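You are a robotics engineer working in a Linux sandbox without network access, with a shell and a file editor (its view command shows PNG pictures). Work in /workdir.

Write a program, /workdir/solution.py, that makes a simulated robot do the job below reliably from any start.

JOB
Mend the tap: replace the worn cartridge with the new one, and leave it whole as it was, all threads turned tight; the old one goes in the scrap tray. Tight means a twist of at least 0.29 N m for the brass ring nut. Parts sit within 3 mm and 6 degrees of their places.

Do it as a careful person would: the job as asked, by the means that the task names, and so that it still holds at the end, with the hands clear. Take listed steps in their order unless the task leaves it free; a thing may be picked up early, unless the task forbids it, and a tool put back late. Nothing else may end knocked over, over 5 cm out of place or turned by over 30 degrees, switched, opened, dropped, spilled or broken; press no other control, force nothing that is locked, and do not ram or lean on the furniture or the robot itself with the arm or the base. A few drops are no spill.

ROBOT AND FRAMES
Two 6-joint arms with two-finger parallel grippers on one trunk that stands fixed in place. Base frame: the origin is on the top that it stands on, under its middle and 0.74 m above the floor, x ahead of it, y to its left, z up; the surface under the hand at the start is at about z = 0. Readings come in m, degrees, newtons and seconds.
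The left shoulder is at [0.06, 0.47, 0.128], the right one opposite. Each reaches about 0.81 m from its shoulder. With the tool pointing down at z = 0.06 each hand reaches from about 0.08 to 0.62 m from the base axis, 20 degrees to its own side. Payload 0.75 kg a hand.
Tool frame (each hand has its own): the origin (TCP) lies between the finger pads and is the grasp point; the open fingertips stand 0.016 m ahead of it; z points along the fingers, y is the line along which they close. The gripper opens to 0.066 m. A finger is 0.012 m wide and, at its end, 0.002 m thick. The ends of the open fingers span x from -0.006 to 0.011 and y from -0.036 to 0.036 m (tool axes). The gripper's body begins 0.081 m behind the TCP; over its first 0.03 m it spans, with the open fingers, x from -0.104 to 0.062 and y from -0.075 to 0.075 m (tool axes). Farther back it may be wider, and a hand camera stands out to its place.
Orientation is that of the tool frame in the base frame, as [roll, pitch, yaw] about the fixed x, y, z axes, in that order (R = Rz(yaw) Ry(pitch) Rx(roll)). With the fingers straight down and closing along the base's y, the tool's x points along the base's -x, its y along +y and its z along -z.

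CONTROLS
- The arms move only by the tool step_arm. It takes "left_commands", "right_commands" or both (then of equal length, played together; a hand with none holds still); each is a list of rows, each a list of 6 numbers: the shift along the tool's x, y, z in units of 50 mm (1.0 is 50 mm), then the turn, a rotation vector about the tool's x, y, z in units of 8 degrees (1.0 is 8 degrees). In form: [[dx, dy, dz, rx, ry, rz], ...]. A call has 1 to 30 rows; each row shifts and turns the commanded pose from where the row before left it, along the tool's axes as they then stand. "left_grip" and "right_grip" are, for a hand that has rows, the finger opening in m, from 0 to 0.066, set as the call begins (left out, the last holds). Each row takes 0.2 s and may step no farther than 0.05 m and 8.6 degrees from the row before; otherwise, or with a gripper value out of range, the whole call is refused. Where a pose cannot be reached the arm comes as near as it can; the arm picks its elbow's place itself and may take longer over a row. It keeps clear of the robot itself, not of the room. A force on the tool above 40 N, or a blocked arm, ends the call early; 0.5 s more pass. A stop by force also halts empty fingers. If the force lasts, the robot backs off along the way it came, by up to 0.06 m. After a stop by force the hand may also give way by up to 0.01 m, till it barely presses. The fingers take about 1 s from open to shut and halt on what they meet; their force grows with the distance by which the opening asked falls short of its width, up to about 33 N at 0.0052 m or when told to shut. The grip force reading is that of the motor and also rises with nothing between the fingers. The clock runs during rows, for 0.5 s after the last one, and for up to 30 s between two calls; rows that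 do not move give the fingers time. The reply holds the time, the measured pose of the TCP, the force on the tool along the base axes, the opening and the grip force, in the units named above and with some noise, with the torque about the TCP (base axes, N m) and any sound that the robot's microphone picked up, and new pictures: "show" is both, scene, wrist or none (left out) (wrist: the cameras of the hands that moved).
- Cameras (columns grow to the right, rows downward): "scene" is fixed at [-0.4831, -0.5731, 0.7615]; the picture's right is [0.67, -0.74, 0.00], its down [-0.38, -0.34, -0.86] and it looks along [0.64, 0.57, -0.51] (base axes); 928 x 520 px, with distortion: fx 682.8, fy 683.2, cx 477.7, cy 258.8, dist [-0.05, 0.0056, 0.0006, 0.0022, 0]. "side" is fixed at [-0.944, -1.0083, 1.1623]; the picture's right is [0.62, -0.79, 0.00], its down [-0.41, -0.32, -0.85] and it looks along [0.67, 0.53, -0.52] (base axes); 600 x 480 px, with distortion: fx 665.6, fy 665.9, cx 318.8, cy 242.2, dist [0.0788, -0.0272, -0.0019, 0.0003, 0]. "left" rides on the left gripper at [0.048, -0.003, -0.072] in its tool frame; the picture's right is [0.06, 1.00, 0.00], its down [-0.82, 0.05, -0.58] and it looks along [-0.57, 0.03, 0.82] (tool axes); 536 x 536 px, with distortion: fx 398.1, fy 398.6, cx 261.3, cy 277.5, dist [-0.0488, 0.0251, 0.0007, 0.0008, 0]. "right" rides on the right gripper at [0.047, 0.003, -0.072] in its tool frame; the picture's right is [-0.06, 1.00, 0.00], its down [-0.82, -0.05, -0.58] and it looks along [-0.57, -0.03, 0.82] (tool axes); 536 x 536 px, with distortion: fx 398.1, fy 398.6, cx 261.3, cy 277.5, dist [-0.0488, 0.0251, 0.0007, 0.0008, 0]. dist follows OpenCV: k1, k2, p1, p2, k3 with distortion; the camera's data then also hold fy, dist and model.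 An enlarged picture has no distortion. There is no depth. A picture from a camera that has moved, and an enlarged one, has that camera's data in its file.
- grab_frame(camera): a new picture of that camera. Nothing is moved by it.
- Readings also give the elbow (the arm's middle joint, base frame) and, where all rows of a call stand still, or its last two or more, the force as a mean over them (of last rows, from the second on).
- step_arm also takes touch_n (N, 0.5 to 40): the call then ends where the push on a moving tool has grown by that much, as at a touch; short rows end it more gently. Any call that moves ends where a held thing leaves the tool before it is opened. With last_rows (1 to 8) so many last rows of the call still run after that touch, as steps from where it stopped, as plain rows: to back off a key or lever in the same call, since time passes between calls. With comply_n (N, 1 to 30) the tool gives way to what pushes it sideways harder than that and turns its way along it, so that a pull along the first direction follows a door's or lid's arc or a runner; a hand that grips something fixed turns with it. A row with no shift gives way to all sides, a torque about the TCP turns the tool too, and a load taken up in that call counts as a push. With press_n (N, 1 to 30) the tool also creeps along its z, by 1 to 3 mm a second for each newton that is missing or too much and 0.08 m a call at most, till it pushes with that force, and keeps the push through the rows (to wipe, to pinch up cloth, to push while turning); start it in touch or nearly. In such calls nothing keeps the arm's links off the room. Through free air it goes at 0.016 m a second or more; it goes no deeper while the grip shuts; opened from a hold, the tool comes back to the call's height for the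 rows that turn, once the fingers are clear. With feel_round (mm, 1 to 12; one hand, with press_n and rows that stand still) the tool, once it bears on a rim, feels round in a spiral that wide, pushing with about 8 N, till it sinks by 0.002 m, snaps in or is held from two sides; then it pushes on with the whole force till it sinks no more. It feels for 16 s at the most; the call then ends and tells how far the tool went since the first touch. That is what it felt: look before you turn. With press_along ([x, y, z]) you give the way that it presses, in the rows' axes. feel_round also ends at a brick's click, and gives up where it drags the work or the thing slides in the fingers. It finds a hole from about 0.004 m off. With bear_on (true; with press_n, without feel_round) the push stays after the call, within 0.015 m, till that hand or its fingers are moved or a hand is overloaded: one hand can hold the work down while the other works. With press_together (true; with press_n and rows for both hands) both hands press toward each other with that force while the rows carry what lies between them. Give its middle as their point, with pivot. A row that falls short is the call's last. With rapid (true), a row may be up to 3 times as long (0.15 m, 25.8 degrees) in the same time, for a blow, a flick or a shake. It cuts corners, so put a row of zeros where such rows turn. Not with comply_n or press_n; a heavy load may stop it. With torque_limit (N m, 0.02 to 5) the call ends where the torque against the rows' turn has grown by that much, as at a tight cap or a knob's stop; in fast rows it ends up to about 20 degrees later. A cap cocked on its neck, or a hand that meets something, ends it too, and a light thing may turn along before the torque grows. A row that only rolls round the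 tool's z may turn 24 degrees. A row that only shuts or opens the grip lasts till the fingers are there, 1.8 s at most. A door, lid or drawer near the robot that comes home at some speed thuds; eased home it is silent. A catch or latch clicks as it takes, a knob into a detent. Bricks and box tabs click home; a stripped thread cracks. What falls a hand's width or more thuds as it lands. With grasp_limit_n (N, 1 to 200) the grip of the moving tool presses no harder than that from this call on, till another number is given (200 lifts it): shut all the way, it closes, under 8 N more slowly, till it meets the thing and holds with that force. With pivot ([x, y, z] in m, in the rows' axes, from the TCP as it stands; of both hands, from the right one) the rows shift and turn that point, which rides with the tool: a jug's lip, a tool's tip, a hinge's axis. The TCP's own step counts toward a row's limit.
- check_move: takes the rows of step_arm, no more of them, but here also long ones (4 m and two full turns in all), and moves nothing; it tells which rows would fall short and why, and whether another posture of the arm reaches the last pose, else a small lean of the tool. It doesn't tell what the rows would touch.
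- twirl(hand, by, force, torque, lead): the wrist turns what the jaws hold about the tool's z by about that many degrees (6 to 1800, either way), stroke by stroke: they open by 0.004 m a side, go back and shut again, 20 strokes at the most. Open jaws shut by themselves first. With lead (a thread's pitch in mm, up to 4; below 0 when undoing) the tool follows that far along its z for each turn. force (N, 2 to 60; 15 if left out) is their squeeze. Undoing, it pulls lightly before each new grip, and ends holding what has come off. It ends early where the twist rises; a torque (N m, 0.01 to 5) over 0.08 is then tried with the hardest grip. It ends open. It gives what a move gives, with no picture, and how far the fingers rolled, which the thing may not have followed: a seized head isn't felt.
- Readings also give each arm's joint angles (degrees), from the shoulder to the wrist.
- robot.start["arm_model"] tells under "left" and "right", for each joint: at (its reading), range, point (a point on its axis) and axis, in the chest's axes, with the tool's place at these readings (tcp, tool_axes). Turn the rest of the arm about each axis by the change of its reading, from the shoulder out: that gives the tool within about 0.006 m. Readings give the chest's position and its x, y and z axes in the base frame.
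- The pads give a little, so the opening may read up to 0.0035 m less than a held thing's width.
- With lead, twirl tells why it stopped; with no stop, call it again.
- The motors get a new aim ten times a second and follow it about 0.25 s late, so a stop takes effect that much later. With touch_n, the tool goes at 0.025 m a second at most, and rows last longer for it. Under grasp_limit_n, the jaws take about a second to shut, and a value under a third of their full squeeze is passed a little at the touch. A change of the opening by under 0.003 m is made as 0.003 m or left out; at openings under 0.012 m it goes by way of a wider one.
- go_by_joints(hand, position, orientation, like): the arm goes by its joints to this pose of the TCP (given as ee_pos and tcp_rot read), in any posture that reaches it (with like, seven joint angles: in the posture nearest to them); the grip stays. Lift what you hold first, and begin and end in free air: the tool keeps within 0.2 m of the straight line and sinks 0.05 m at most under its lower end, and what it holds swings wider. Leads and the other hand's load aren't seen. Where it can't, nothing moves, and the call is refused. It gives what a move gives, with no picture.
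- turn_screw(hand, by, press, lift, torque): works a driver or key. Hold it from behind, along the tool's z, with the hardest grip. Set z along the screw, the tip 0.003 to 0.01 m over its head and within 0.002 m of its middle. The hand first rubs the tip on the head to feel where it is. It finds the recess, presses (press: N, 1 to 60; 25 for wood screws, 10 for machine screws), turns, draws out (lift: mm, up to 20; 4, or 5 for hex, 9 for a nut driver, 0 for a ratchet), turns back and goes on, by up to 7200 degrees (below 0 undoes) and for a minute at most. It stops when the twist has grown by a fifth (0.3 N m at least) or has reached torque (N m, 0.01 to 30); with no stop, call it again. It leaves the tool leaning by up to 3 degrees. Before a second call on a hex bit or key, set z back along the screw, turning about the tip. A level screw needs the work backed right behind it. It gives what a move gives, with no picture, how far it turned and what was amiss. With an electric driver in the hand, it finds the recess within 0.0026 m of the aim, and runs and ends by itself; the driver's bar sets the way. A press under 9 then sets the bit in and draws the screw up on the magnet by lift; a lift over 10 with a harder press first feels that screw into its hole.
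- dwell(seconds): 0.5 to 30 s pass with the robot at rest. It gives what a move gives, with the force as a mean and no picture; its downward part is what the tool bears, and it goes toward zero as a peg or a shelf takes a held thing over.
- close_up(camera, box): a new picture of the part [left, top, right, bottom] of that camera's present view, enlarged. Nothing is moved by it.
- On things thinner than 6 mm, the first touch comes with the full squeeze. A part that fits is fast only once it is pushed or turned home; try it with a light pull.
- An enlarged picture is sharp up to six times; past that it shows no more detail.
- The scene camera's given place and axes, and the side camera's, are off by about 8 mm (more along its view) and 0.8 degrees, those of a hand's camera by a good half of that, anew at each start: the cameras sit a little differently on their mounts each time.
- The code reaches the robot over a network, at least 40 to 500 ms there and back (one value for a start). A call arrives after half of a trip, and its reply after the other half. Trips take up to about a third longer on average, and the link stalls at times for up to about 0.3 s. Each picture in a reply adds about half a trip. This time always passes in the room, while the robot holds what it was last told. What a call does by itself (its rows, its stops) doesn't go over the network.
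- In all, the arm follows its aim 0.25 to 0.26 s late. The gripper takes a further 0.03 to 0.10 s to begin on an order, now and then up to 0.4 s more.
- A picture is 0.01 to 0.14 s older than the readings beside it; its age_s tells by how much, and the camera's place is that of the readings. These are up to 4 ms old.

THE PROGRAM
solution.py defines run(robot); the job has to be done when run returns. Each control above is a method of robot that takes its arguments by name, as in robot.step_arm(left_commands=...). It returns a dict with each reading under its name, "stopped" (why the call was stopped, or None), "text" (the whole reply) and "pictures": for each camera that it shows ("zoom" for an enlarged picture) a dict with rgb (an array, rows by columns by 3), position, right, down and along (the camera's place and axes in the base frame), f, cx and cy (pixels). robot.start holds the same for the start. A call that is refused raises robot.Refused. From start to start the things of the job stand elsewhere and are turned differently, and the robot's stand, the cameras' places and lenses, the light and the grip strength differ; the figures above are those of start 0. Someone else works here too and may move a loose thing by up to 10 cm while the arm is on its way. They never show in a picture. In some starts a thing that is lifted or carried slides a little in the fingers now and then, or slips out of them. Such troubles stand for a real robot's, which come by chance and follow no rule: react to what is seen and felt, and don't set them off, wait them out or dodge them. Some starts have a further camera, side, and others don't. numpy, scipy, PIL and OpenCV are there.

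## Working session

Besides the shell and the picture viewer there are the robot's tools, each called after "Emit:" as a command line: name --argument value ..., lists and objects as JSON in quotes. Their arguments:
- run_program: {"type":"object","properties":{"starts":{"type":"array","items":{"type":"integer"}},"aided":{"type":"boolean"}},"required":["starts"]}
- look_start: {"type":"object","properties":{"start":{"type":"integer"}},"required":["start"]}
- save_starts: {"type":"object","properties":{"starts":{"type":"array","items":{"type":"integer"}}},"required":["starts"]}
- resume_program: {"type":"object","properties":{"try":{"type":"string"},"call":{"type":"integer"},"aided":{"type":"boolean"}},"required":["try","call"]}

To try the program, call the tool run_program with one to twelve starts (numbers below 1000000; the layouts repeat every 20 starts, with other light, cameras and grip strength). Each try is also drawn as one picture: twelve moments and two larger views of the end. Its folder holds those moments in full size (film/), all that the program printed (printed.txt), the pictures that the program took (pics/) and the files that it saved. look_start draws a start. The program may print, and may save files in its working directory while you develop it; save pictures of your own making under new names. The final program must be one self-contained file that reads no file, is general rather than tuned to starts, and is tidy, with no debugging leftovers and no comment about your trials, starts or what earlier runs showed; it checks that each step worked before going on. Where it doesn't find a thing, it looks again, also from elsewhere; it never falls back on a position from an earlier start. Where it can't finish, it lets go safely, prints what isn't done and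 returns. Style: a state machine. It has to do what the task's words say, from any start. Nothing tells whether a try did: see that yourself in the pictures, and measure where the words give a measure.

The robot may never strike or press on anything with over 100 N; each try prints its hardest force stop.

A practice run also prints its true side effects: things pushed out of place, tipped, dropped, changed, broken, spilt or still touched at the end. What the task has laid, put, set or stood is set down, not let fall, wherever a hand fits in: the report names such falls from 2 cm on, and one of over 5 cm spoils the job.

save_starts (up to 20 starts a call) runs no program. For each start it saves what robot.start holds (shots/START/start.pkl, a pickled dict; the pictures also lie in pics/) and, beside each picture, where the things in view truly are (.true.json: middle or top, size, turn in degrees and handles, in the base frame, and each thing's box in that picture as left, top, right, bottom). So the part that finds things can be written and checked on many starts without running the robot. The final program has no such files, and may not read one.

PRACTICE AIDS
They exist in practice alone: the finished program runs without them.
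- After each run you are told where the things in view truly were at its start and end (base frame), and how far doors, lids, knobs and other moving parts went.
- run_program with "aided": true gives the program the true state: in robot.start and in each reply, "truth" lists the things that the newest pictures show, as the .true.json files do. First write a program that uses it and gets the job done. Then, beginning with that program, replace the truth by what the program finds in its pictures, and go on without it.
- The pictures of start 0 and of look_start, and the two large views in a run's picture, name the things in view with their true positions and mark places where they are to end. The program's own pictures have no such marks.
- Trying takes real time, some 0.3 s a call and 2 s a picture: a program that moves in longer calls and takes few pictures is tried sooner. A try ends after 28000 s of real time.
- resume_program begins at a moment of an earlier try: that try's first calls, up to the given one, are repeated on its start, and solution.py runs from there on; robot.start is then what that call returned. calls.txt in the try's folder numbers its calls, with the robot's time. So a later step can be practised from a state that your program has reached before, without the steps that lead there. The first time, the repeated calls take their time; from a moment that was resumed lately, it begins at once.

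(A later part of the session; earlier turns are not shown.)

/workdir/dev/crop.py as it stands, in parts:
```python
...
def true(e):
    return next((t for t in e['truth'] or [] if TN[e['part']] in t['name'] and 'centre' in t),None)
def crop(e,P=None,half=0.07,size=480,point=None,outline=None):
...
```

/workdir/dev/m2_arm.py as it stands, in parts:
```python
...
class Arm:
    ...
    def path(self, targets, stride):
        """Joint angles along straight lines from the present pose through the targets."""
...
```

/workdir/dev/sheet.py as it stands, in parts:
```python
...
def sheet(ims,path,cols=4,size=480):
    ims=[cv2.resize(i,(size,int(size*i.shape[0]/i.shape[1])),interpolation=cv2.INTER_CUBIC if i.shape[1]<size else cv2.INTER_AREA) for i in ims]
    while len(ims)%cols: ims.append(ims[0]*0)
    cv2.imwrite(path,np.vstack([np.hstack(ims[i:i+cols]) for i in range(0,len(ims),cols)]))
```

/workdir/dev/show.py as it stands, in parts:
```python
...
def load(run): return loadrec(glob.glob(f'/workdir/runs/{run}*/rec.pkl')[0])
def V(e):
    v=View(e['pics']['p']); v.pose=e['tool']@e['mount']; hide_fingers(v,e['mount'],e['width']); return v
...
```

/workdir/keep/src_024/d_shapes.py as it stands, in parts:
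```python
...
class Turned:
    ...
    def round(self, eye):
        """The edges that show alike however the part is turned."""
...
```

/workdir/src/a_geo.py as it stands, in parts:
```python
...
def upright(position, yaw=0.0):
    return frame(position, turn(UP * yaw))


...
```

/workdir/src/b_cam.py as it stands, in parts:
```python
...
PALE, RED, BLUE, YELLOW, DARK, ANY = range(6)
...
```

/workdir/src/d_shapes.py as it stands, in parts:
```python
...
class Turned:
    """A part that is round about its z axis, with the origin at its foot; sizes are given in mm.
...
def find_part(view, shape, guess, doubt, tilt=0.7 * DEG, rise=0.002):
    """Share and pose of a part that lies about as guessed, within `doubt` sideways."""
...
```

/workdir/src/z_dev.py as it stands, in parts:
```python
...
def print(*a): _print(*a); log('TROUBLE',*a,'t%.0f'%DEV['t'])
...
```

```bash
cd /workdir; cat src/j_job.py
```

```text
# ---------------------------------------------------------------- the job

NUT_PITCH = 0.00133
NUT_TWIST = 0.48        # N m beyond the wrist's own friction; the job asks for 0.29
LEAST_NUT_TWIST = 0.36


class Mender(Scout):
    """The state machine: each state does one step, checks it and names the next state."""

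    TRIES, VISITS = 4, 14   # how often a state may fail, and come up at all, for one part
    REMEDIES = {"press_home": "take_off", "screw_on": "unscrew", "tighten": "screw_on"}

    def __init__(self, robot):
        super().__init__(robot)
        body = grips_round(0.022, 0.034)
        self.old = Part("worn cartridge", 0.082, 0.025, 0.056, 0.0226, body)
        self.new = Part("new cartridge", 0.082, 0.025, 0.056, 0.0226, body, prod=0.027, ledge=0.037)
        self.nut = Part("ring nut", 0.103, 0.004, 0.019, 0.048, grips_round(0.011, 0.048))
        self.lever = Part("lever", 0.140, 0.002, 0.023, 0.0473, lever_grips(0.0473), prod=0.028)
        self.build = [self.new, self.nut,
                      Part("white ring", 0.123, 0.0, 0.0178, 0.0408, grips_round(0.0065, 0.0408)),
                      Part("dome", 0.100, 0.002, 0.032, 0.053, grips_round(0.019, 0.053), prod=0.032), self.lever,
                      Part("button", 0.160, 0.002, 0.0255, 0.0203, grips_round(0.012, 0.0203), prod=0.012)]
        self.stack = [self.old] + self.build[1:]    # what is on the tap, from the bottom up
        self.worker = None      # the arm that works at the tap
        self.part = None        # the part in hand, or next in line
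        self.failed = None      # the state that last failed

    def run(self):
        state, visits, failures = "look_round", Counter(), Counter()
        while state != "done":
            key = (state, self.part)
            visits[key] += 1
            if visits[key] > self.VISITS or failures[key] >= self.TRIES:
                state = "give_up"
            try:
                state = getattr(self, state)()
            except Trouble as trouble:
                print(f"{state}: {trouble}")
                failures[key] += 1
                self.failed, state = state, "recover" if self.part else "look_round"

    # ------------------------------------------------------------ where things are

    def seat(self, part):
        return self.tap @ upright(UP * part.seat, part.yaw)

    def put(self, part, pose):
        part.pose, part.grip = pose, None
        self.room.set_part(part)

    def place_tap(self):
        self.room.set_tap(self.tap)
        for part in self.stack:
            self.put(part, self.seat(part))

    def on_tap(self):
        return ["tap"] + [part.name for part in self.stack]

    def stack_top(self):
        return max([COLLAR_TOP] + [part.seat + part.shape.height for part in self.stack if part is not self.part])

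    def over_tap(self, pose):
        return apart(pose, self.tap) < 0.045 and pose[2, 3] > 0.07

    def scrapped(self):
        """Whether the worn cartridge lies in the tray."""
        if self.tray is None or self.old in self.stack or self.old.grip:
            return False
        corners = apply(inverse(self.tray) @ self.old.pose, self.old.shape.hull)
        return (abs(corners[:, :2]) < TRAY[:2]).all() and corners[:, 2].min() < TRAY[2] - 0.01

    def next_part(self):
        """The part whose turn it is, or None when all is done."""
        if self.old in self.stack:
            return self.stack[-1]
        if not self.scrapped():
            return self.old
        return next((part for part in self.build if part not in self.stack), None)

    def planner(self):
        arms = sorted(self.arms, key=lambda arm: arm is not self.worker)
        return Planner(self.room, self.part, arms, self.tap, self.tray if self.part is self.old else None)

    # ------------------------------------------------------------ states: taking stock

    def look_round(self):
        self.sweep_table()
        return "find_tap"

    def find_tap(self):
        """Go over each red spot that may be the tap's button, until the whole tap shows below it."""
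        spots = [(tap_under(view, point, YAWS, 0)[0], point) for view in self.views()
                 for point in view.buttons() if self.in_reach(point)]
        for point in [point for _, point in sorted(spots, key=lambda spot: -spot[0])][:5] + self.tiles():
            arm = self.use(self.nearest(point))
            view = self.look_at(np.r_[point[:2], 0.1], SAFE_HEIGHT - 0.1, 0.05)
            for button in view.buttons() if view else []:
                score, tap = tap_under(view, button, span(175 * DEG, 9 * DEG), 8 * DEG)
                fit = Fit(view, tap_outline, tap, spread_of(0.01, 3 * DEG), reaches=(6, 4, 2.5, 2))
                if score > 0.5 and fit.share > 0.6 and arm.found_mount is not None:
                    self.survey = Survey(self.arms, upright(button, yaw_of(fit.pose)))
                    self.survey.add(arm, view, fit)
                    return "calibrate"
        raise Trouble("the tap is not found")

    def calibrate(self):
        """Look at the tap from several sides with each hand, until each sees it where it expects it."""
        self.worker = min(self.arms,
                          key=lambda arm: norm(arm.chain.shoulder - self.tap[:3, 3]) - 0.05 * (arm is self.arm))
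        rounds = ((0, 0.21, 0.05), (-55, 0.16, 0.04), (0, 0.15, 0.08), (55, 0.16, 0.04), (0, 0.19, 0.17),
                  (0, 0.12, 0.26), (0, 0.14, 0.03))
        closer = ((110, 0.14, 0.02), (55, 0.125, 0), (-55, 0.125, 0), (-110, 0.14, 0.02), (0, 0.12, 0))
        for arm in sorted(self.arms, key=lambda arm: arm is not self.worker):
            self.use(arm)
            seen = [self.sight_tap(*each) for each in (rounds + closer if arm is self.worker else rounds)]
            if arm is self.worker and (sum(miss < 0.05 for miss in seen) < 5 or min(seen[-3:]) > 0.0015):
                raise Trouble("the hand does not see the tap where it should")
        return "take_stock"

    def sight_tap(self, roll, distance, back):
        """Add one sight of the tap; returns how far its top was from where it was expected."""
        self.place_tap()
        view = self.look_at(self.tap[:3, 3] + UP * 0.1, distance, back, rolls=(roll,))
        if view is None or self.arm.found_mount is None:
            return np.inf
        top, doubt = apply(self.tap, UP * BUTTON_TOP), self.survey.doubt(self.arm)
        starts = [self.tap] + [tap_under(view, button, yaw_of(self.tap) + span(24 * DEG, 6 * DEG), 8 * DEG)[1]
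                               for button in view.buttons() if norm(button - top) < 0.07]
        fit = max((Fit(view, tap_outline, self.tap, 4 * doubt, start, reaches=(8, 5, 3, 2)) for start in starts),
                  key=lambda fit: fit.share)
        if fit.share < 0.6:
            return np.inf
        self.survey.add(self.arm, view, fit)
        return norm((apply(fit.pose, UP * BUTTON_TOP) - top)[:2])

    def take_stock(self):
        """Chart the leaflet and the bare table, find the tray and the new cartridge, and note how the lever stands."""
        self.place_tap()
        leaflet, score = find_leaflet(self.views(fixed=False))
        if score > 0.2:
            self.room.set_leaflet(leaflet)
        self.room.chart(self.views(), self.tap)
        for point in self.glimpses(self.trays)[:1]:
            self.tray = upright(point)
        for point in self.glimpses(lambda view: view.blobs(view.coloured(BLUE), 0.028, 0.04))[:1]:
            self.put(self.new, upright(point))
        self.seek_tray()
        self.put(self.new, self.seek(self.new))
        self.lever.yaw = self.lever_yaw(span(60 * DEG, 0.5 * DEG))
        self.place_tap()
        return "plan"

    def lever_yaw(self, yaws):
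        """How the lever on the tap is turned, seen from above it."""
        arm, seat = self.use(self.worker), self.tap @ frame(UP * self.lever.seat)
        rolls = [wrap(yaw_of(seat) + side - arm.chain.bearing(seat[:3, 3])) / DEG for side in (np.pi, 2.4, -2.4)]
        view = self.look_at(seat[:3, 3] + UP * 0.02, 0.1, 0.0, rolls)
        if view is None:
            raise Trouble("the hand cannot look at the lever")
        _, pose = search(view, self.lever.shape.seen_in(seat, seat), seat @ nudges(yaw=yaws), nudges(), 0.001)
        return wrap(yaw_of(pose) - yaw_of(seat))

    def plan(self):
        self.part = self.next_part()
        if self.part is None:
            return "finish"
        if self.part in self.stack:
            return "unscrew" if self.part is self.nut else "take_off"
        return "pick_up"

    # ------------------------------------------------------------ holding parts

    def come_round(self, tool):
        """Bring the open fingers round the part."""
        arm = self.arm
        arm.settle(backed(tool, 0.02), 0.001)
        arm.move(tool, stride=0.005)
        arm.settle(tool)
        arm.relax()

    def clasp(self, tool, grip):
        """Shut the fingers on the part that the tool pose was meant for, and check by its width that they have it."""
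        arm, part = self.arm, self.part
        arm.grip(0.0)
        if abs(arm.width - grip.width) > 0.003:
            raise Trouble(f"the fingers do not have the {part.name}")
        offset = apply(inverse(tool), arm.pose[:3, 3]) * [1, 0, 1]
        part.grip = part.taken = Grip(grip.pose @ frame(offset), grip.width)
        arm.load = part.load(part.grip)
        self.room.solids.pop(part.name, None)

    def held_pose(self):
        return self.arm.pose @ inverse(self.part.grip.pose)

    def lift(self):
        """Raise the held part clear of what it lay on; off the tap it is drawn by feel."""
        arm, part = self.arm, self.part
        tool, rise = arm.pose, 0.03
        if self.over_tap(self.held_pose()):
            foot = part.shape.lowest(self.held_pose())
            if foot < part.seat + part.bite + 0.004:
                if arm.push(raised(tool, part.seat + part.bite + 0.006 - foot), 25) > 0.002:
                    raise Trouble(f"the {part.name} does not come off")
                arm.ease(tool)
            rise = self.stack_top() + 0.014 - foot
        if part in self.stack:
            self.stack.remove(part)
        arm.move(arm.chain.drawn_in(raised(tool, max(rise, 0.0))), stride=0.007)

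    def gauge(self):
        """See how the part now sits in the fingers; says whether it has slid."""
        arm, part = self.arm, self.part
        if arm.width < 0.002:
            raise Trouble(f"the {part.name} has left the fingers")
        share, pose, slid = find_held(arm.look(), part.shape, arm.pose, arm.pose @ inverse(part.taken.pose))
        if share < SEEN:
            return False
        part.grip = Grip(inverse(pose) @ arm.pose, part.grip.width)
        part.taken = part.grip if slid else part.taken
        arm.load = part.load(part.grip)
        return slid

    def let_go(self, pose):
        """Open the fingers round the part, which stays at that pose, and back clear of it."""
        arm, part, grip = self.arm, self.part, self.part.grip
        arm.grip(grip.opening)
        arm.load = NO_POINTS
        self.put(part, pose)
        arm.move(backed(arm.pose, part.hover(grip)), stride=0.008)

    # ------------------------------------------------------------ states: taking the tap apart

    def stance(self, tools, opening, load=NO_POINTS):
        """The best of these tool poses at the tap."""
        tool = self.room.best(self.use(self.worker), tools, opening, load, skip=self.on_tap())
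        if tool is None:
            raise Trouble(f"the hand cannot get at the {self.part.name} on the tap")
        return tool

    def take_off(self):
        part, grip = self.part, self.part.straight
        tool = self.stance(part.tools(part.pose, grip), grip.opening)
        height = max(self.stack_top() + TIP + 0.014, tool[2, 3] + part.hover(grip))
        self.room.travel(self.arm, at_height(tool, height), grip.opening)
        self.come_round(tool)
        self.clasp(tool, grip)
        self.lift()
        self.gauge()
        return "lay_down"

    def stroke(self):
        """The widest range of headings in which the hand can turn the nut."""
        headings = self.worker.chain.bearing(self.tap[:3, 3]) + span(110 * DEG, 10 * DEG)
        tools = [hand_down(apply(self.seat(self.nut), UP * self.nut.grasp), heading) for heading in headings]
        best, clear = [], []
        for heading, gap in zip(headings, self.room.clearances(self.worker, tools, OPEN, skip=self.on_tap())):
            clear = clear + [heading] if gap > 0.008 else []
            best = max(best, clear, key=len)
        if len(best) < 7:
            raise Trouble("there is no room to turn the ring nut")
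        return best[0], best[-1]

    def nut_tool(self, heading):
        return hand_down(self.nut.pose[:3, 3] + UP * self.nut.grasp, heading)

    def take_nut(self, heading):
        """Take hold of the nut on the tap; returns the tool's pose."""
        arm, tool = self.use(self.worker), self.nut_tool(heading)
        if norm(arm.pose[:3, 3] - tool[:3, 3]) < 0.008:
            arm.grip(OPEN)
            arm.move(tool)
            arm.settle(tool, 0.0008)
            arm.relax()
        else:
            self.room.travel(arm, at_height(tool, self.stack_top() + TIP + 0.014), OPEN)
            self.come_round(tool)
        self.clasp(tool, self.nut.straight)
        return tool

    def turn_nut(self, angle, pace, limit):
        """Turn the held nut; returns how far it went and whether the twist grew by `limit`, which ends that."""
        arm, nut = self.arm, self.nut
        before = arm.q[5]
        stopped = arm.spin(angle, pace, torque_limit=limit)
        turned = arm.chain.sense * (arm.q[5] - before)
        height = nut.pose[2, 3] + NUT_PITCH * turned / (2 * np.pi)
        nut.pose = at_height(self.tap, np.clip(height, nut.seat, nut.seat + nut.bite))
        return abs(turned), stopped

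    def unscrew(self):
        """Undo the nut stroke by stroke, trying it with a light pull after each."""
        low, high = self.stroke()
        for _ in range(int(2200 * DEG / (high - low))):
            self.take_nut(low)
            if self.turn_nut(15 * DEG, 3 * DEG, 1.5)[1] or self.turn_nut(high - low - 15 * DEG, 8 * DEG, 1.5)[1]:
                raise Trouble("the ring nut does not turn")
            tool = self.nut_tool(high)
            if self.arm.push(raised(tool, 0.008), 8) < 0.002:
                self.arm.ease(tool)
                self.lift()
                self.gauge()
                return "lay_down"
            self.arm.relax()
        raise Trouble("the ring nut does not come off")

    # ------------------------------------------------------------ states: parts on the table

    def find(self):
        self.put(self.part, self.seek(self.part))
        return "pick_up" if self.over_tap(self.part.pose) else "plan"

    def fit_to_go_on(self):
        """Whether the held part is due on the tap, and is held from straight above by the worker."""
        part = self.part
        return part is self.next_part() and part is not self.old and self.arm is self.worker \
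            and part.grip.pose[2, 2] < -np.cos(9 * DEG) and abs(self.arm.width - part.straight.width) < 0.003 \
            and norm(step_of(inverse(part.straight.pose) @ part.grip.pose)[:3]) < 0.008 \
            and (part is not self.lever or part.grip.pose[1, 1] < -0.9)

    def pick_up(self):
        part = self.part
        arm, grip, tool = self.planner().way(due=part is self.next_part())
        hover = part.hover(grip)
        self.room.travel(self.use(arm), backed(tool, hover + 0.02), grip.opening)
        for doubt in (0.02, 0.004):
            share, pose = find_part(arm.look(), part.shape, tool @ inverse(grip.pose), doubt)
            if share < SEEN:
                return "find"
            self.put(part, pose)
            tool = pose @ grip.pose
            arm.settle(backed(tool, hover), 0.0015)
        self.come_round(tool)
        self.clasp(tool, grip)
        self.lift()
        self.gauge()
        return "put_on" if self.fit_to_go_on() else "lay_down"

    def place_for(self):
        """The tool pose that sets the held part down: in the tray if it belongs there and the hand gets there."""
        arm, part = self.arm, self.part
        if part is self.old and self.planner().into_tray(arm, part.grip) is not None:
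            self.seek_tray()
            tool = self.planner().into_tray(arm, part.grip)
            if tool is not None:
                return raised(tool, -0.006)
        planner = self.planner()
        for onward in (True, False):
            tool = planner.place(arm, part.grip, planner.releases, onward)
            if tool is not None:
                return tool
        raise Trouble(f"there is no place for the {part.name}")

    def lay_down(self):
        arm, part = self.arm, self.part
        tool = self.place_for()
        pose = tool @ inverse(part.grip.pose)
        self.room.travel(arm, raised(tool, 0.045 if part is self.old else 0.025))
        if self.gauge():
            return "lay_down"
        tool = pose @ part.grip.pose
        arm.settle(raised(tool, 0.014), 0.002)
        if not 0.001 < arm.push(raised(tool, -0.02), 3, stride=0.0025) < 0.031:
            self.room.rule_out(pose[:3, 3])
            raise Trouble(f"the {part.name} does not meet the table where it should")
        arm.relax()
        self.let_go(frame(self.held_pose()[:3, 3], pose[:3, :3]))
        if tilt_of(pose) > DEG or find_part(arm.look(), part.shape, part.pose, 0.004)[0] < SEEN:
            return "find"
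        if part is self.old and self.scrapped():
            self.seek_tray()
        return "plan"

    # ------------------------------------------------------------ states: building the tap up

    def put_on(self):
        """Lower the held part onto the tap until it rests on its seat, its thread or its catch."""
        arm, part = self.arm, self.part
        tool = self.stance(part.tools(self.seat(part), part.grip), part.grip.opening, arm.load)
        seat = tool @ inverse(part.grip.pose)
        self.room.travel(arm, at_height(seat, self.stack_top() + 0.014) @ part.grip.pose)
        for x, y in ((0, 0), (1, 0), (-1, 0), (0, 1), (0, -1)):
            self.gauge()
            if not self.fit_to_go_on():
                return "lay_down"
            tool = seat @ frame([0.0015 * x, 0.0015 * y, 0]) @ part.grip.pose
            arm.settle(raised(tool, self.stack_top() + 0.007 - part.seat), 0.0005, part.grasp)
            arm.heard = ""
            arm.push(raised(tool, -0.005), 7)
            if self.held_pose()[2, 3] < part.seat + part.bite + 0.0028:
                break
            arm.ease(tool)
            arm.move(raised(tool, self.stack_top() + 0.012 - part.seat), stride=0.005)
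        else:
            raise Trouble(f"the {part.name} does not go on")
        if part.prod:
            arm.push(raised(tool, -0.005), 18, "snap", 0.002)
        arm.ease(tool)
        self.stack.append(part)
        if part is self.nut:
            part.pose = raised(self.seat(part), part.bite)
            return "screw_on"
        self.let_go(self.seat(part))
        return "press_home" if part.prod and "snap" not in arm.heard else "plan"

    def press_home(self):
        """Press on the part's top with the fingertips until it snaps in or sits at its height."""
        part = self.part
        prod = hand_down(UP * (part.seat + part.ledge + TIP), 0) @ frame([-0.0034, 0, 0])
        tool = self.stance(round_about(self.tap[:3, 3], prod), part.prod)
        arm, clear = self.arm, raised(tool, part.bite + part.shape.height - part.ledge + 0.012)
        self.room.travel(arm, clear, part.prod)
        arm.settle(raised(tool, part.bite + 0.008))
        arm.push(raised(tool, -0.005), 27, "snap", 0.002)
        proud = arm.pose[2, 3] - tool[2, 3]
        arm.ease(tool)
        arm.move(clear, stride=0.008)
        if "snap" not in arm.heard and proud > 0.0012:
            raise Trouble(f"the {part.name} does not go home")
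        return "plan"

    def screw_on(self):
        """Run the nut down its thread until the twist rises; if it does so early, the nut is cocked."""
        low, high = self.stroke()
        for _ in range(int(1700 * DEG / (high - low)) + 2):
            tool = self.take_nut(high)
            self.arm.move(raised(tool, -0.002), force=2.0)
            angle, stopped = self.turn_nut(low - high, 4 * DEG, 0.15)
            if stopped and self.nut.pose[2, 3] < self.nut.seat + 0.4 * self.nut.bite:
                return "tighten"
            if stopped and angle < 20 * DEG:
                break
        raise Trouble("the ring nut does not run down its thread")

    def tighten(self):
        arm, nut = self.arm, self.nut
        low, high = self.stroke()
        nut.pose = self.seat(nut)
        tool = self.take_nut(min(high, (low + high) / 2 + 40 * DEG))
        arm.grip(OPEN)
        arm.spin(-6 * DEG, 2 * DEG, hold=2)
        friction, twist = abs(arm.twist), 0.0
        self.clasp(tool, nut.straight)
        for _ in range(40):
            arm.spin(-1.5 * DEG, 2 * DEG, hold=2)
            twist = max(twist, abs(arm.twist) - friction)
            if twist > NUT_TWIST:
                break
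        arm.relax()
        self.let_go(self.seat(nut))
        if twist < LEAST_NUT_TWIST:
            raise Trouble("the ring nut does not get tight")
        return "plan"

    # ------------------------------------------------------------ states: after a failed step, and the end

    def still_holds(self):
        """Whether the fingers carry the part; what else they have shut on at the tap belongs to the tap."""
        arm, part = self.arm, self.part
        if part.grip is None or part in self.stack:
            return False
        arm.grip(0.0)
        return abs(arm.width - part.grip.width) < 0.003 or arm.width > 0.002 and not self.over_tap(arm.pose)

    def recover(self):
        """Get the hand clear, with the part if it still has it, and go on from where the part now is."""
        arm, part = self.arm, self.part
        if self.still_holds():
            self.lift()
            return "lay_down"
        if part.grip:
            self.put(part, part.pose if part in self.stack else self.held_pose())
        arm.load = NO_POINTS
        if arm.pose[2, 3] < 0.25:
            arm.grip(min(OPEN, arm.width + 0.022))
            arm.move(arm.chain.drawn_in(backed(arm.pose, 0.07)), stride=0.008)
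        return self.REMEDIES.get(self.failed, "plan") if part in self.stack else "find"

    def finish(self):
        for arm in self.arms:
            self.park(arm)
        print("The tap is mended and the worn cartridge is in the scrap tray.")
        return "done"

    def give_up(self):
        """Set down what is held, take the hands away and say what is left to do."""
        with suppress(Trouble):
            state = self.recover() if self.part else None
            for _ in range(self.TRIES):
                state = self.lay_down() if state == "lay_down" else None
        for arm in self.arms:
            with suppress(Trouble):
                self.park(arm)
        undone = ["the worn cartridge is still in the tap"] * (self.old in self.stack)
        undone += ["the worn cartridge is not in the scrap tray"] * (not self.scrapped())
        undone += [f"the {part.name} is not on the tap" for part in self.build if part not in self.stack]
        undone += [f"the {part.name} may not be home" for part in self.stack if part is self.part]
        print("Not done: " + "; ".join(undone) + ".")
        return "done"


def run(robot):
    Mender(robot).run()
```

```bash
cd /workdir/dev; cat crop.py; cat tloc.py; cat x_drop.py; cat tl.py; cat ed.py; cat sum.sh; cat show.py; cat sheet.py; ls /workdir/runs | tail -30
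```

```text
# crop.py RUN: n n ... : enlarged crops round the true place of the part
import sys
sys.path.insert(0,'/workdir/dev')
from show import *
TN={'worn cartridge':'worn cartridge','new cartridge':'new cartridge','ring nut':'brass ring nut','white ring':'white','dome':'chrome dome','lever':'tap lever','button':'red index button'}
def true(e):
    return next((t for t in e['truth'] or [] if TN[e['part']] in t['name'] and 'centre' in t),None)
def crop(e,P=None,half=0.07,size=480,point=None,outline=None):
    v=V(e); c=np.array(true(e)['centre']) if point is None else point
    u=v.pixels(c); r=half*v.scale(c); k=size/2/r
    A=np.array([[k,0,size/2-k*u[0]],[0,k,size/2-k*u[1]]])
    im=cv2.warpAffine(v.rgb[:,:,::-1].astype(np.uint8),A,(size,size),flags=cv2.INTER_CUBIC)
    if P is not None:
        E=(outline or SHAPES[e['part']].seen_in(P,P))(apply(inverse(P),v.pose[:3,3]))
        for p in v.pixels(apply(P,E.points)): cv2.circle(im,tuple(np.round(A@np.r_[p,1]).astype(int)),1,(0,255,0),-1)
    cv2.putText(im,'%d %s'%(e['n'],e['part']),(5,20),0,0.6,(0,255,255),1)
    return im
if __name__=='__main__':
    ims=[]
    for x in sys.argv[1:]:
        if x.endswith(':'): R=load(x[:-1])
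        else: e=R[int(x)-1]; ims.append(crop(e,half=0.07 if e['part']=='lever' else 0.045 if e['part']!='button' else 0.025))
    sheet(ims,'/tmp/a.png',cols=4,size=480)
import sys,time,itertools
sys.path.insert(0,'/workdir/dev')
from crop import *
SEAT={'dome':0.1,'ring nut':0.103,'button':0.16,'lever':0.14,'white ring':0.123,'new cartridge':0.082,'worn cartridge':0.082}
ims=[]; rng=np.random.default_rng(0)
only=sys.argv[1].split(',')
for run in sys.argv[2:]:
    R=load(run)
    for part,es in itertools.groupby([e for e in R if e['state']=='dropped'],key=lambda e:e['part']):
        if only!=['all'] and part not in only: continue
        es=list(es)[:3]; t=true(es[0]); c=np.array(t['centre']); S=SHAPES[part]; views=[V(e) for e in es]; t0=time.time()
        if c[2]>0.08:
            top=es[0]['tap'][:3,3]+UP*(SEAT[part]+S.height/2+0.012)
            G=[frame(top-apply(p,UP*S.height/2))@p for p in S.strewn([a for a in S.turns() if tilt_of(a)<52*DEG],0)]
            share,P=make_out(views,S,G,0.02,0.02,4*DEG)
        else:
            p=c*[1,1,0]+np.r_[rng.uniform(-.01,.01,2),0.018*(t['foot_top_z'][0]>0.015)]; doubt=0.018+norm(S.middle[:2])
            share,P=make_out(views,S,S.strewn(S.rests(),p),doubt,0.014,0)
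            if share<0.5:
                print(' (%.2f)'%share); share,P=make_out(views,S,S.strewn(S.turns(),p+UP*0.005),doubt+0.01,0.016,4*DEG)
        box=np.array([-0.0365,0,0.017]) if part=='lever' else S.middle
        print(run,part,'share %.2f'%share,'err',np.round((apply(P,box)-c)*1e3,1),'tilt %.0f true %d'%(tilt_of(P)/DEG,t['tilt']),'%.0fs'%(time.time()-t0),flush=True)
        for e in es: ims.append(crop(e,frame(),half=0.07 if part=='lever' else 0.045 if part!='button' else 0.025,size=320,point=c,outline=S.seen_in(frame(),P)))
        ims+= [ims[-1]*0]*(3-len(es))
sheet(ims,'/tmp/a.png',cols=6,size=320)

# EXPERIMENT: let each part fall over the tap and picture it where it ends
import random
def _truth(M,part):
    T=[]
    for c in ('scene','side'):
        if c in M.robot.start['pictures'] and not T:
            T=[t for t in M.robot.grab_frame(camera=c).get('truth',[]) if TN[part.name] in t['name'] and 'centre' in t]
    return T and T[0]
def _drop(M):
    arm,part=M.arm,M.part; rnd=random.Random(int(M.tap[0,3]*1e7)+len(M.stack))
    a=rnd.uniform(0,6.28); d=rnd.choice([0.012,0.02,0.03])
    arm.move(frame(toward(a)*d)@arm.pose@nudge(np.r_[0,0,0,0,rnd.uniform(-.2,.2),0]),stride=0.01)
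    arm.grip(OPEN); arm.load=NO_POINTS; M.robot.dwell(seconds=5)
    arm.move(raised(arm.pose,0.03)); arm.look(); M.park(arm)
    t=_truth(M,part); near=M.tap[:3,3]*[1,1,0]
    if not t:
        for p in [near+[-.1,.1,0],near+[-.1,-.1,0],near+[.1,.1,0],near+[.1,-.1,0]]:
            M.watcher(p)
            if M.look_at(p,0.28,0.06):
                t=[x for x in DEV['frame'].get('truth',[]) if TN[part.name] in x['name'] and 'centre' in x]; t=t and t[0]
                if t: break
    log('DROP',part.name,'%.0f'%(d*1e3),t and ((np.array(t['centre'])-near)*1e3,t['tilt'],t['foot_top_z']))
    if t:
        p=np.array(t['centre']); part.pose=upright(p*[1,1,0]); part.grip=None
        M.room.solids[part.name]=[post(part.pose,0.05,max(t['foot_top_z'][1],0.03))]
        DEV['state']='dropped'
        if M.in_reach(p) and p[2]>-0.02:
            M.watcher(p)
            for r,dist in ((0,0.2),(75,0.15),(-75,0.15),(150,0.15)): M.look_at(p,dist,0.05,(r,r*0.7))
        if norm((p-near)[:2])<0.03 and p[2]>0.08: return None
    M.scrapped|=part is M.old
    return None if part is M.new else 'plan'
Mender.lay_down=lambda M,f=Mender.lay_down: f(M) if M.part is M.new else _drop(M)
def _putdrop(M):
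    M.room.travel(M.arm,hand_down(M.tap[:3,3]+UP*0.185,M.arm.chain.bearing(M.tap[:3,3]))); return _drop(M)
Mender.put_on=_putdrop
import numpy as np, cv2, pickle, json, glob
from scipy.spatial.transform import Rotation as Rot
np.set_printoptions(precision=4, suppress=True, linewidth=170)
def loadpic(base):
    p=json.load(open(base+'.json')); p['rgb']=cv2.imread(base+'.png')[:,:,::-1].copy(); return p
def loadrec(path):
    d=pickle.load(open(path,'rb'))
    for e in d:
        for p in e['pics'].values():
            if 'png' in p: p['rgb']=cv2.imdecode(p.pop('png'),1)[:,:,::-1].copy()
    return d
def ray(p,uv):
    K=np.array([[p['f'],0,p['cx']],[0,p.get('fy',p['f']),p['cy']],[0,0,1]])
    n=cv2.undistortPoints(np.array(uv,float).reshape(-1,1,2),K,np.array(p.get('dist',[0]*5),float)).reshape(-1,2)
    return n[:,:1]*np.array(p['right'])+n[:,1:]*np.array(p['down'])+np.array(p['along'])
def onz(p,uv,z):
    r=ray(p,uv); o=np.array(p['position']); return o+r*((z-o[2])/r[:,2:])
import os
def edit(path,*pairs):
    path=os.path.join('/workdir/src',path); s=open(path).read()
    for a,b in zip(pairs[::2],pairs[1::2]):
        if s.count(a)!=1: print('!!',s.count(a),'x',repr(a[:70])); continue
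        s=s.replace(a,b)
    open(path,'w').write(s)
def swap(path,start,end,new):
    path=os.path.join('/workdir/src',path); s=open(path).read(); a=s.index(start); b=s.index(end,a+1) if end else len(s)
    open(path,'w').write(s[:a]+new+s[b:])
#!/bin/bash
# sum.sh first-run-number : one line of troubles per run
for d in /workdir/runs/*; do n=$(basename $d); [ "${n%%_*}" -ge "$1" ] || continue
echo "$n: $(grep -c '^== ' $d/log.txt) states, last: $(grep '^== ' $d/log.txt | tail -1)"; grep -E "^TROUBLE|Error|thud|crack|left the tool|slipp" $d/log.txt | cut -c1-${2:-170} | sed 's/^/      /'; done
# show.py RUN n1 n2 ... [-z] : hand pictures of a run with the fits drawn
import sys,glob,pickle
sys.path.insert(0,'/workdir/dev')
from tl import loadrec
from sheet import sheet
for f in ('a_geo','b_cam','c_arm','d_shapes'): exec(open(f'/workdir/src/{f}.py').read())
def load(run): return loadrec(glob.glob(f'/workdir/runs/{run}*/rec.pkl')[0])
def V(e):
    v=View(e['pics']['p']); v.pose=e['tool']@e['mount']; hide_fingers(v,e['mount'],e['width']); return v
def draw(e,outline=None,pose=None,k=2):
    v=V(e); im=cv2.resize(v.rgb[:,:,::-1].astype(np.uint8),None,fx=k,fy=k,interpolation=cv2.INTER_CUBIC)
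    for P,s in ([(pose,0)] if pose is not None else e.get('fits',[])[-1:]):
        o=outline or (SHAPES[e['part']].seen_in(P,P) if e['part'] else tap_outline)
        E=o(apply(inverse(P),v.pose[:3,3]))
        for p in v.pixels(apply(P,E.points)): cv2.circle(im,tuple(np.round((p+0.5)*k-0.5).astype(int)),2,(0,255,0),-1)
    cv2.putText(im,'%d %s %s %s'%(e['n'],e['state'],e['part'],['%.2f'%s for _,s in e.get('fits',[])]),(5,30),0,1,(0,255,255),2)
    return im
if __name__=='__main__':
    ims=[]; a=sys.argv[1:]; size=480; cols=4
    if a[0].startswith('-'): cols=int(a.pop(0)[1:]); size=min(1072,1920//cols)
    for x in a:
        if '_' in x or len(x)==3 and x[0]=='0' or x.endswith(':'): R=load(x.rstrip(':'))
        else: ims.append(draw(R[int(x)-1]))
    sheet(ims,'/tmp/a.png',cols=min(cols,len(ims)),size=size)
import sys; sys.path.insert(0,'/workdir/dev')
from tl import *
def recs(runs):
    out=[]
    for r in runs:
        for e in loadrec(glob.glob(f'/workdir/runs/{r}_start*/rec.pkl')[0]): e['run']=r; out.append(e)
    return out
def sheet(ims,path,cols=4,size=480):
    ims=[cv2.resize(i,(size,int(size*i.shape[0]/i.shape[1])),interpolation=cv2.INTER_CUBIC if i.shape[1]<size else cv2.INTER_AREA) for i in ims]
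    while len(ims)%cols: ims.append(ims[0]*0)
    cv2.imwrite(path,np.vstack([np.hstack(ims[i:i+cols]) for i in range(0,len(ims),cols)]))
015_start0
016_start0
017_start0
018_start0
019_start0
020_start2
020_start6
020_start7
021_start1
021_start2
021_start3
021_start4
021_start5
021_start6
021_start8
023_start10
023_start11
023_start12
023_start13
023_start14
023_start5
023_start8
023_start9
024_start20
024_start21
024_start22
024_start28
024_start30
024_start31
024_start34
```

```bash
cd /workdir/dev; cat > /tmp/c1.py <<'E'
import sys,itertools
sys.path.insert(0,'/workdir/dev')
from crop import *
ims=[]
for run in ['024_start20','024_start21','024_start22','024_start28','024_start30','024_start31','024_start34']:
    R=load(run)
    for part,es in itertools.groupby([e for e in R if e['state']=='dropped'],key=lambda e:e['part']):
        if part not in ('white ring','ring nut','button'): continue
        es=list(es); t=true(es[0])
        if t is None: print(run,part,'no truth'); continue
        print(run,part,np.round(t['centre'],3),t['tilt'],len(es))
        e=es[min(1,len(es)-1)]
        im=crop(e,half=0.032 if part!='button' else 0.018,size=380,point=np.array(t['centre']))
        cv2.putText(im,'%s tilt %d'%(run[4:],t['tilt']),(5,370),0,0.6,(0,255,255),1); ims.append(im)
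sheet(ims,'/tmp/a.png',cols=5,size=380)
E
python3 /tmp/c1.py
```

```text
024_start20 button [0.291 0.339 0.01 ] 53 4
024_start21 button [0.306 0.105 0.174] 0 4
024_start22 button [0.236 0.122 0.011] 90 4
024_start28 button [ 0.216 -0.038  0.028] 0 4
024_start31 button [0.579 0.086 0.008] 180 4
024_start31 white ring [0.116 0.145 0.005] 180 4
024_start31 ring nut [0.272 0.16  0.141] 49 4
024_start34 button [0.391 0.164 0.01 ] 53 3
```

View /tmp/a.png

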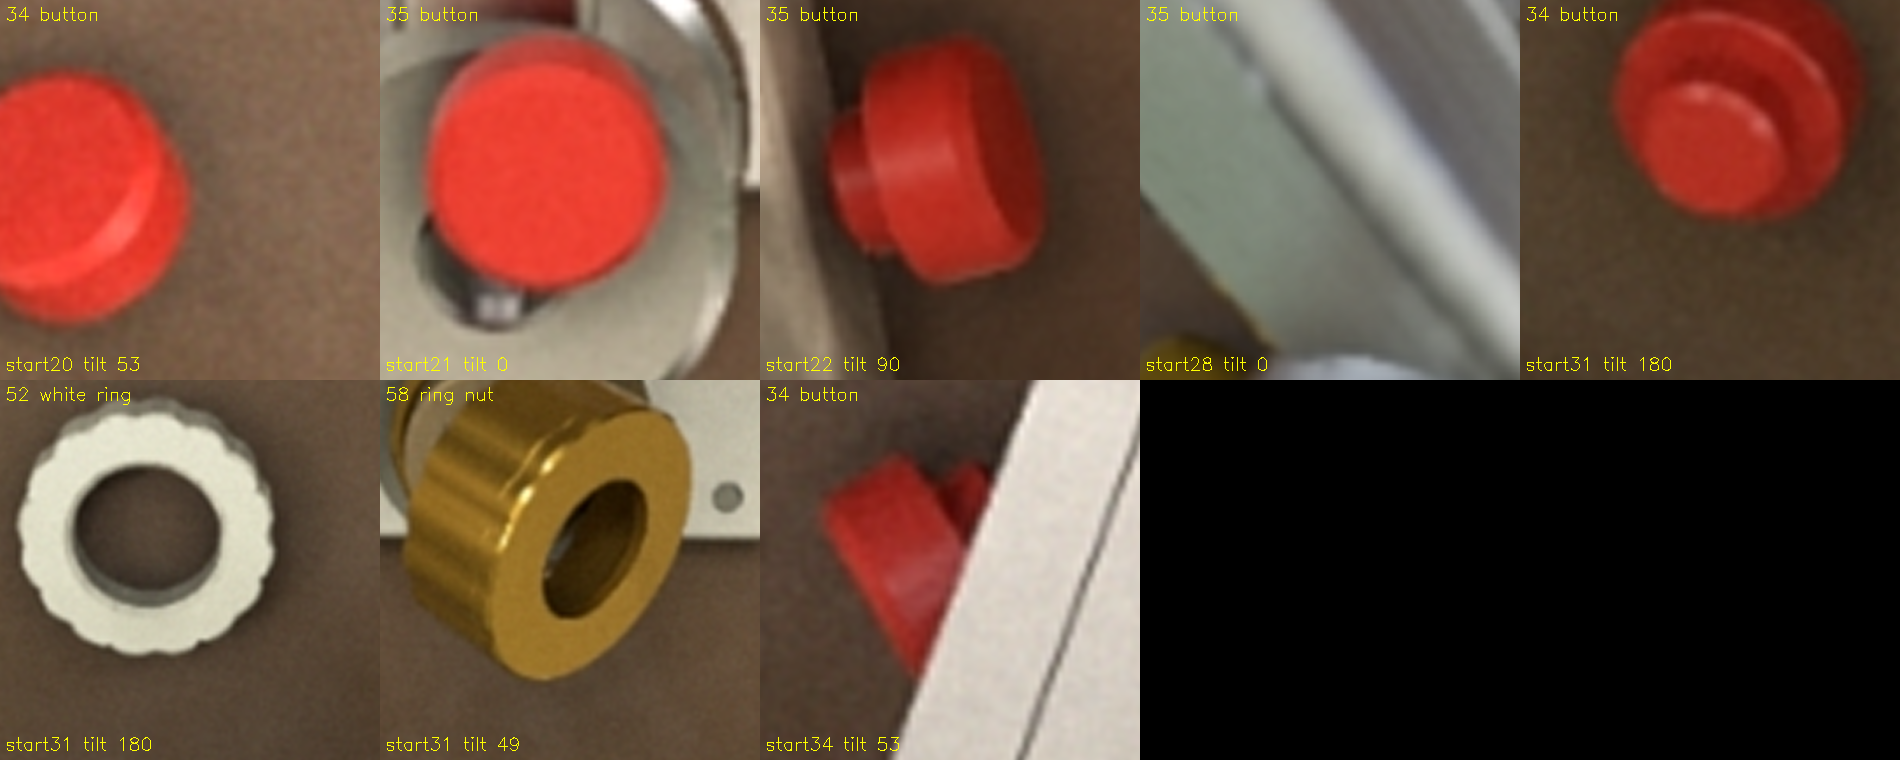

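```bash
cd /workdir/dev; cat > /tmp/c2.py <<'E'
import sys,itertools
sys.path.insert(0,'/workdir/dev')
from crop import *
ims=[]
for run in ['024_start31','023_start10','023_start13']:
    R=load(run)
    es=[e for e in R if e['part']=='white ring' and true(e)]
    print(run,[(e['n'],e['state']) for e in es])
    for e in es[:5]:
        t=true(e)
        im=crop(e,half=0.032,size=380,point=np.array(t['centre']))
        cv2.putText(im,'%s tilt %d %s'%(run[4:],t['tilt'],e['state']),(5,370),0,0.6,(0,255,255),1); ims.append(im)
sheet(ims,'/tmp/a.png',cols=5,size=380)
E
python3 /tmp/c2.py
```

```text
024_start31 [(49, 'take_off'), (50, 'take_off'), (51, 'dropped'), (52, 'dropped'), (53, 'dropped'), (54, 'dropped')]
023_start10 [(39, 'take_off'), (40, 'lay_down'), (41, 'lay_down')]
023_start13 [(41, 'take_off'), (42, 'lay_down'), (43, 'lay_down'), (69, 'pick_up'), (70, 'pick_up'), (71, 'pick_up'), (72, 'put_on')]
```

View /tmp/a.png

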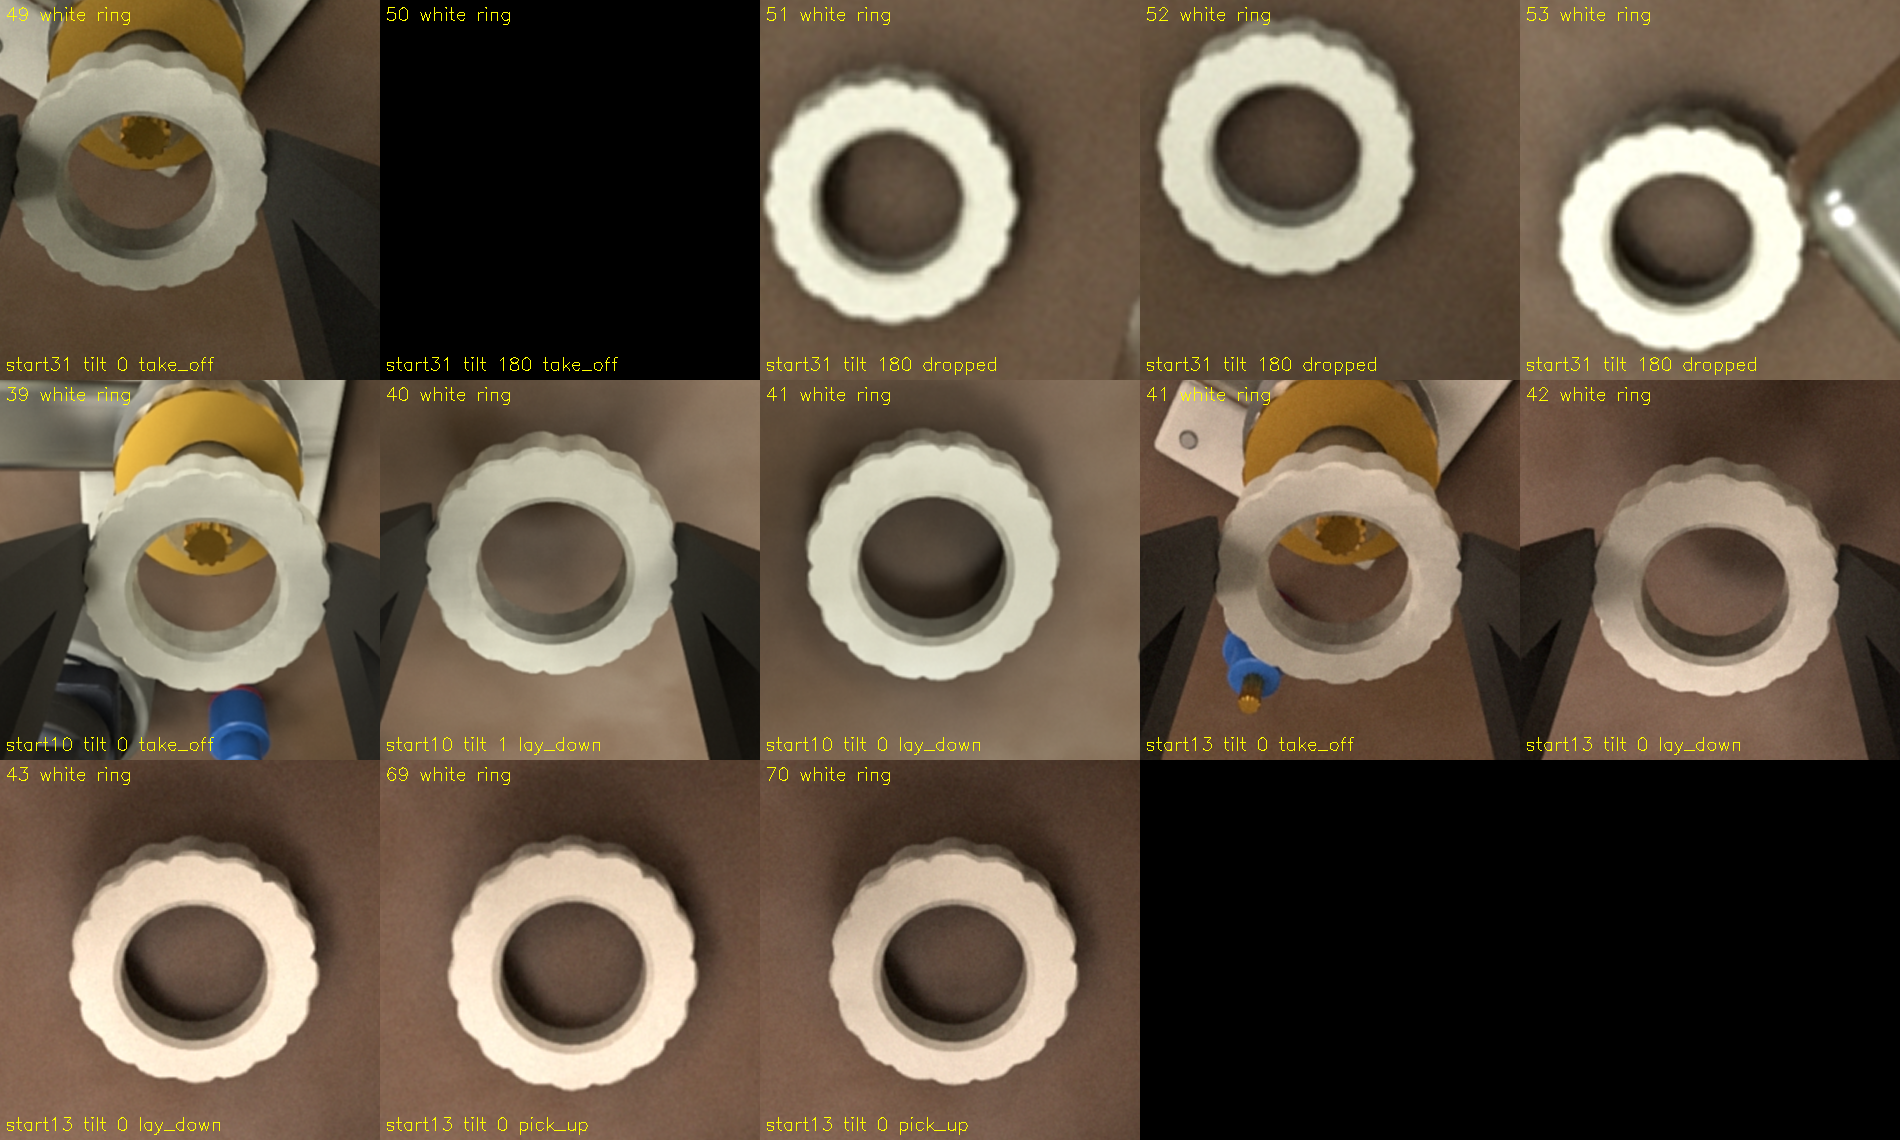

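```bash
cd /workdir/dev; cat > /tmp/c3.py <<'E'
import sys,itertools
sys.path.insert(0,'/workdir/dev')
from crop import *
D={}
for run in ['023_start10','023_start13','023_start9','023_start12','021_start2','023_start14']:
    R=load(run)
    for e in R:
        if e['part'] in ('white ring','ring nut','button') and e.get('fits') and e['state'] in ('pick_up','lay_down','take_off','put_on','unscrew'):
            D.setdefault(e['part'],[]).append((V(e),e['fits'][-1][0],e['state'],e['width']))
def score(name,S):
    r=[]
    for v,P,st,w in D[name][::2]:
        P=upright(P[:3,3])
        r.append(find_part(v,S,P,0.003)[0])
    return '%.3f min %.2f'%(np.mean(r),np.min(r))
print({k:len(v) for k,v in D.items()})
for cr in ([(13.5,9),(13.5,0)],[(12.3,8),(12.3,1)],[(12.5,8),(12.5,1)],[(12.1,8),(12.1,1)],[(12.3,8.4),(12.3,0.6)]):
  for ro in (20.6,20.4):
    print('ring',cr,ro,score('white ring',Turned(PALE,[(ro,0,9)],[(ro,.5),(ro,8.5)],cr)))
B=lambda s,r,c:Turned(RED,s,r,c)
s0=[(6.5, 0, 8), (10.8, 8, 15), (9.8, 15, 16)]
for r,c in (([(10.8,8.5),(10.8,15),(6.4,.5)],[(6.4,0)]),([(10.8,8.5),(10.8,15),(6.4,.5),(9.8,16)],[(6.4,0)]),([(10.8,8.5),(10.8,15),(6.4,.5),(9.8,16)],[(6.4,0),(10.8,8)]),([(10.8,8.5),(10.8,15),(6.4,.5),(9.8,16)],[(6.4,0),(10.8,8),(10.3,15.7)])):
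    print('button',r,c,score('button',B(s0,r,c)))
for s,r in (([(24.2,0,20)],[(24.2,.5),(23.8,19.5)]),([(24.2,0,19.3),(23.5,19.3,20)],[(24.2,.5),(24.1,19.3)]),([(24.2,0,19),(23.2,19,20)],[(24.2,.5),(24.1,19),(23.2,20)]),([(24,0,19),(23.2,19,20)],[(24,.5),(24,19),(23.2,20)])):
    print('nut',s,r,score('ring nut',Turned(YELLOW,s,r,[(12.4,20),(21,0)])))
E
time python3 /tmp/c3.py
```

```text
{'button': 42, 'white ring': 38, 'ring nut': 35}
ring [(13.5, 9), (13.5, 0)] 20.6 0.703 min 0.54
ring [(13.5, 9), (13.5, 0)] 20.4 0.673 min 0.46
ring [(12.3, 8), (12.3, 1)] 20.6 0.726 min 0.58
ring [(12.3, 8), (12.3, 1)] 20.4 0.724 min 0.50
ring [(12.5, 8), (12.5, 1)] 20.6 0.726 min 0.58
ring [(12.5, 8), (12.5, 1)] 20.4 0.724 min 0.50
ring [(12.1, 8), (12.1, 1)] 20.6 0.726 min 0.58
ring [(12.1, 8), (12.1, 1)] 20.4 0.724 min 0.50
ring [(12.3, 8.4), (12.3, 0.6)] 20.6 0.726 min 0.58
ring [(12.3, 8.4), (12.3, 0.6)] 20.4 0.724 min 0.50
button [(10.8, 8.5), (10.8, 15), (6.4, 0.5)] [(6.4, 0)] 0.986 min 0.80
button [(10.8, 8.5), (10.8, 15), (6.4, 0.5), (9.8, 16)] [(6.4, 0)] 0.924 min 0.82
button [(10.8, 8.5), (10.8, 15), (6.4, 0.5), (9.8, 16)] [(6.4, 0), (10.8, 8)] 0.931 min 0.75
button [(10.8, 8.5), (10.8, 15), (6.4, 0.5), (9.8, 16)] [(6.4, 0), (10.8, 8), (10.3, 15.7)] 0.845 min 0.67
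nut [(24.2, 0, 20)] [(24.2, 0.5), (23.8, 19.5)] 0.754 min 0.36
nut [(24.2, 0, 19.3), (23.5, 19.3, 20)] [(24.2, 0.5), (24.1, 19.3)] 0.783 min 0.29
nut [(24.2, 0, 19), (23.2, 19, 20)] [(24.2, 0.5), (24.1, 19), (23.2, 20)] 0.793 min 0.28
nut [(24, 0, 19), (23.2, 19, 20)] [(24, 0.5), (24, 19), (23.2, 20)] 0.792 min 0.29
real	0m10.109s
user	0m9.893s
sys	0m0.359s
```

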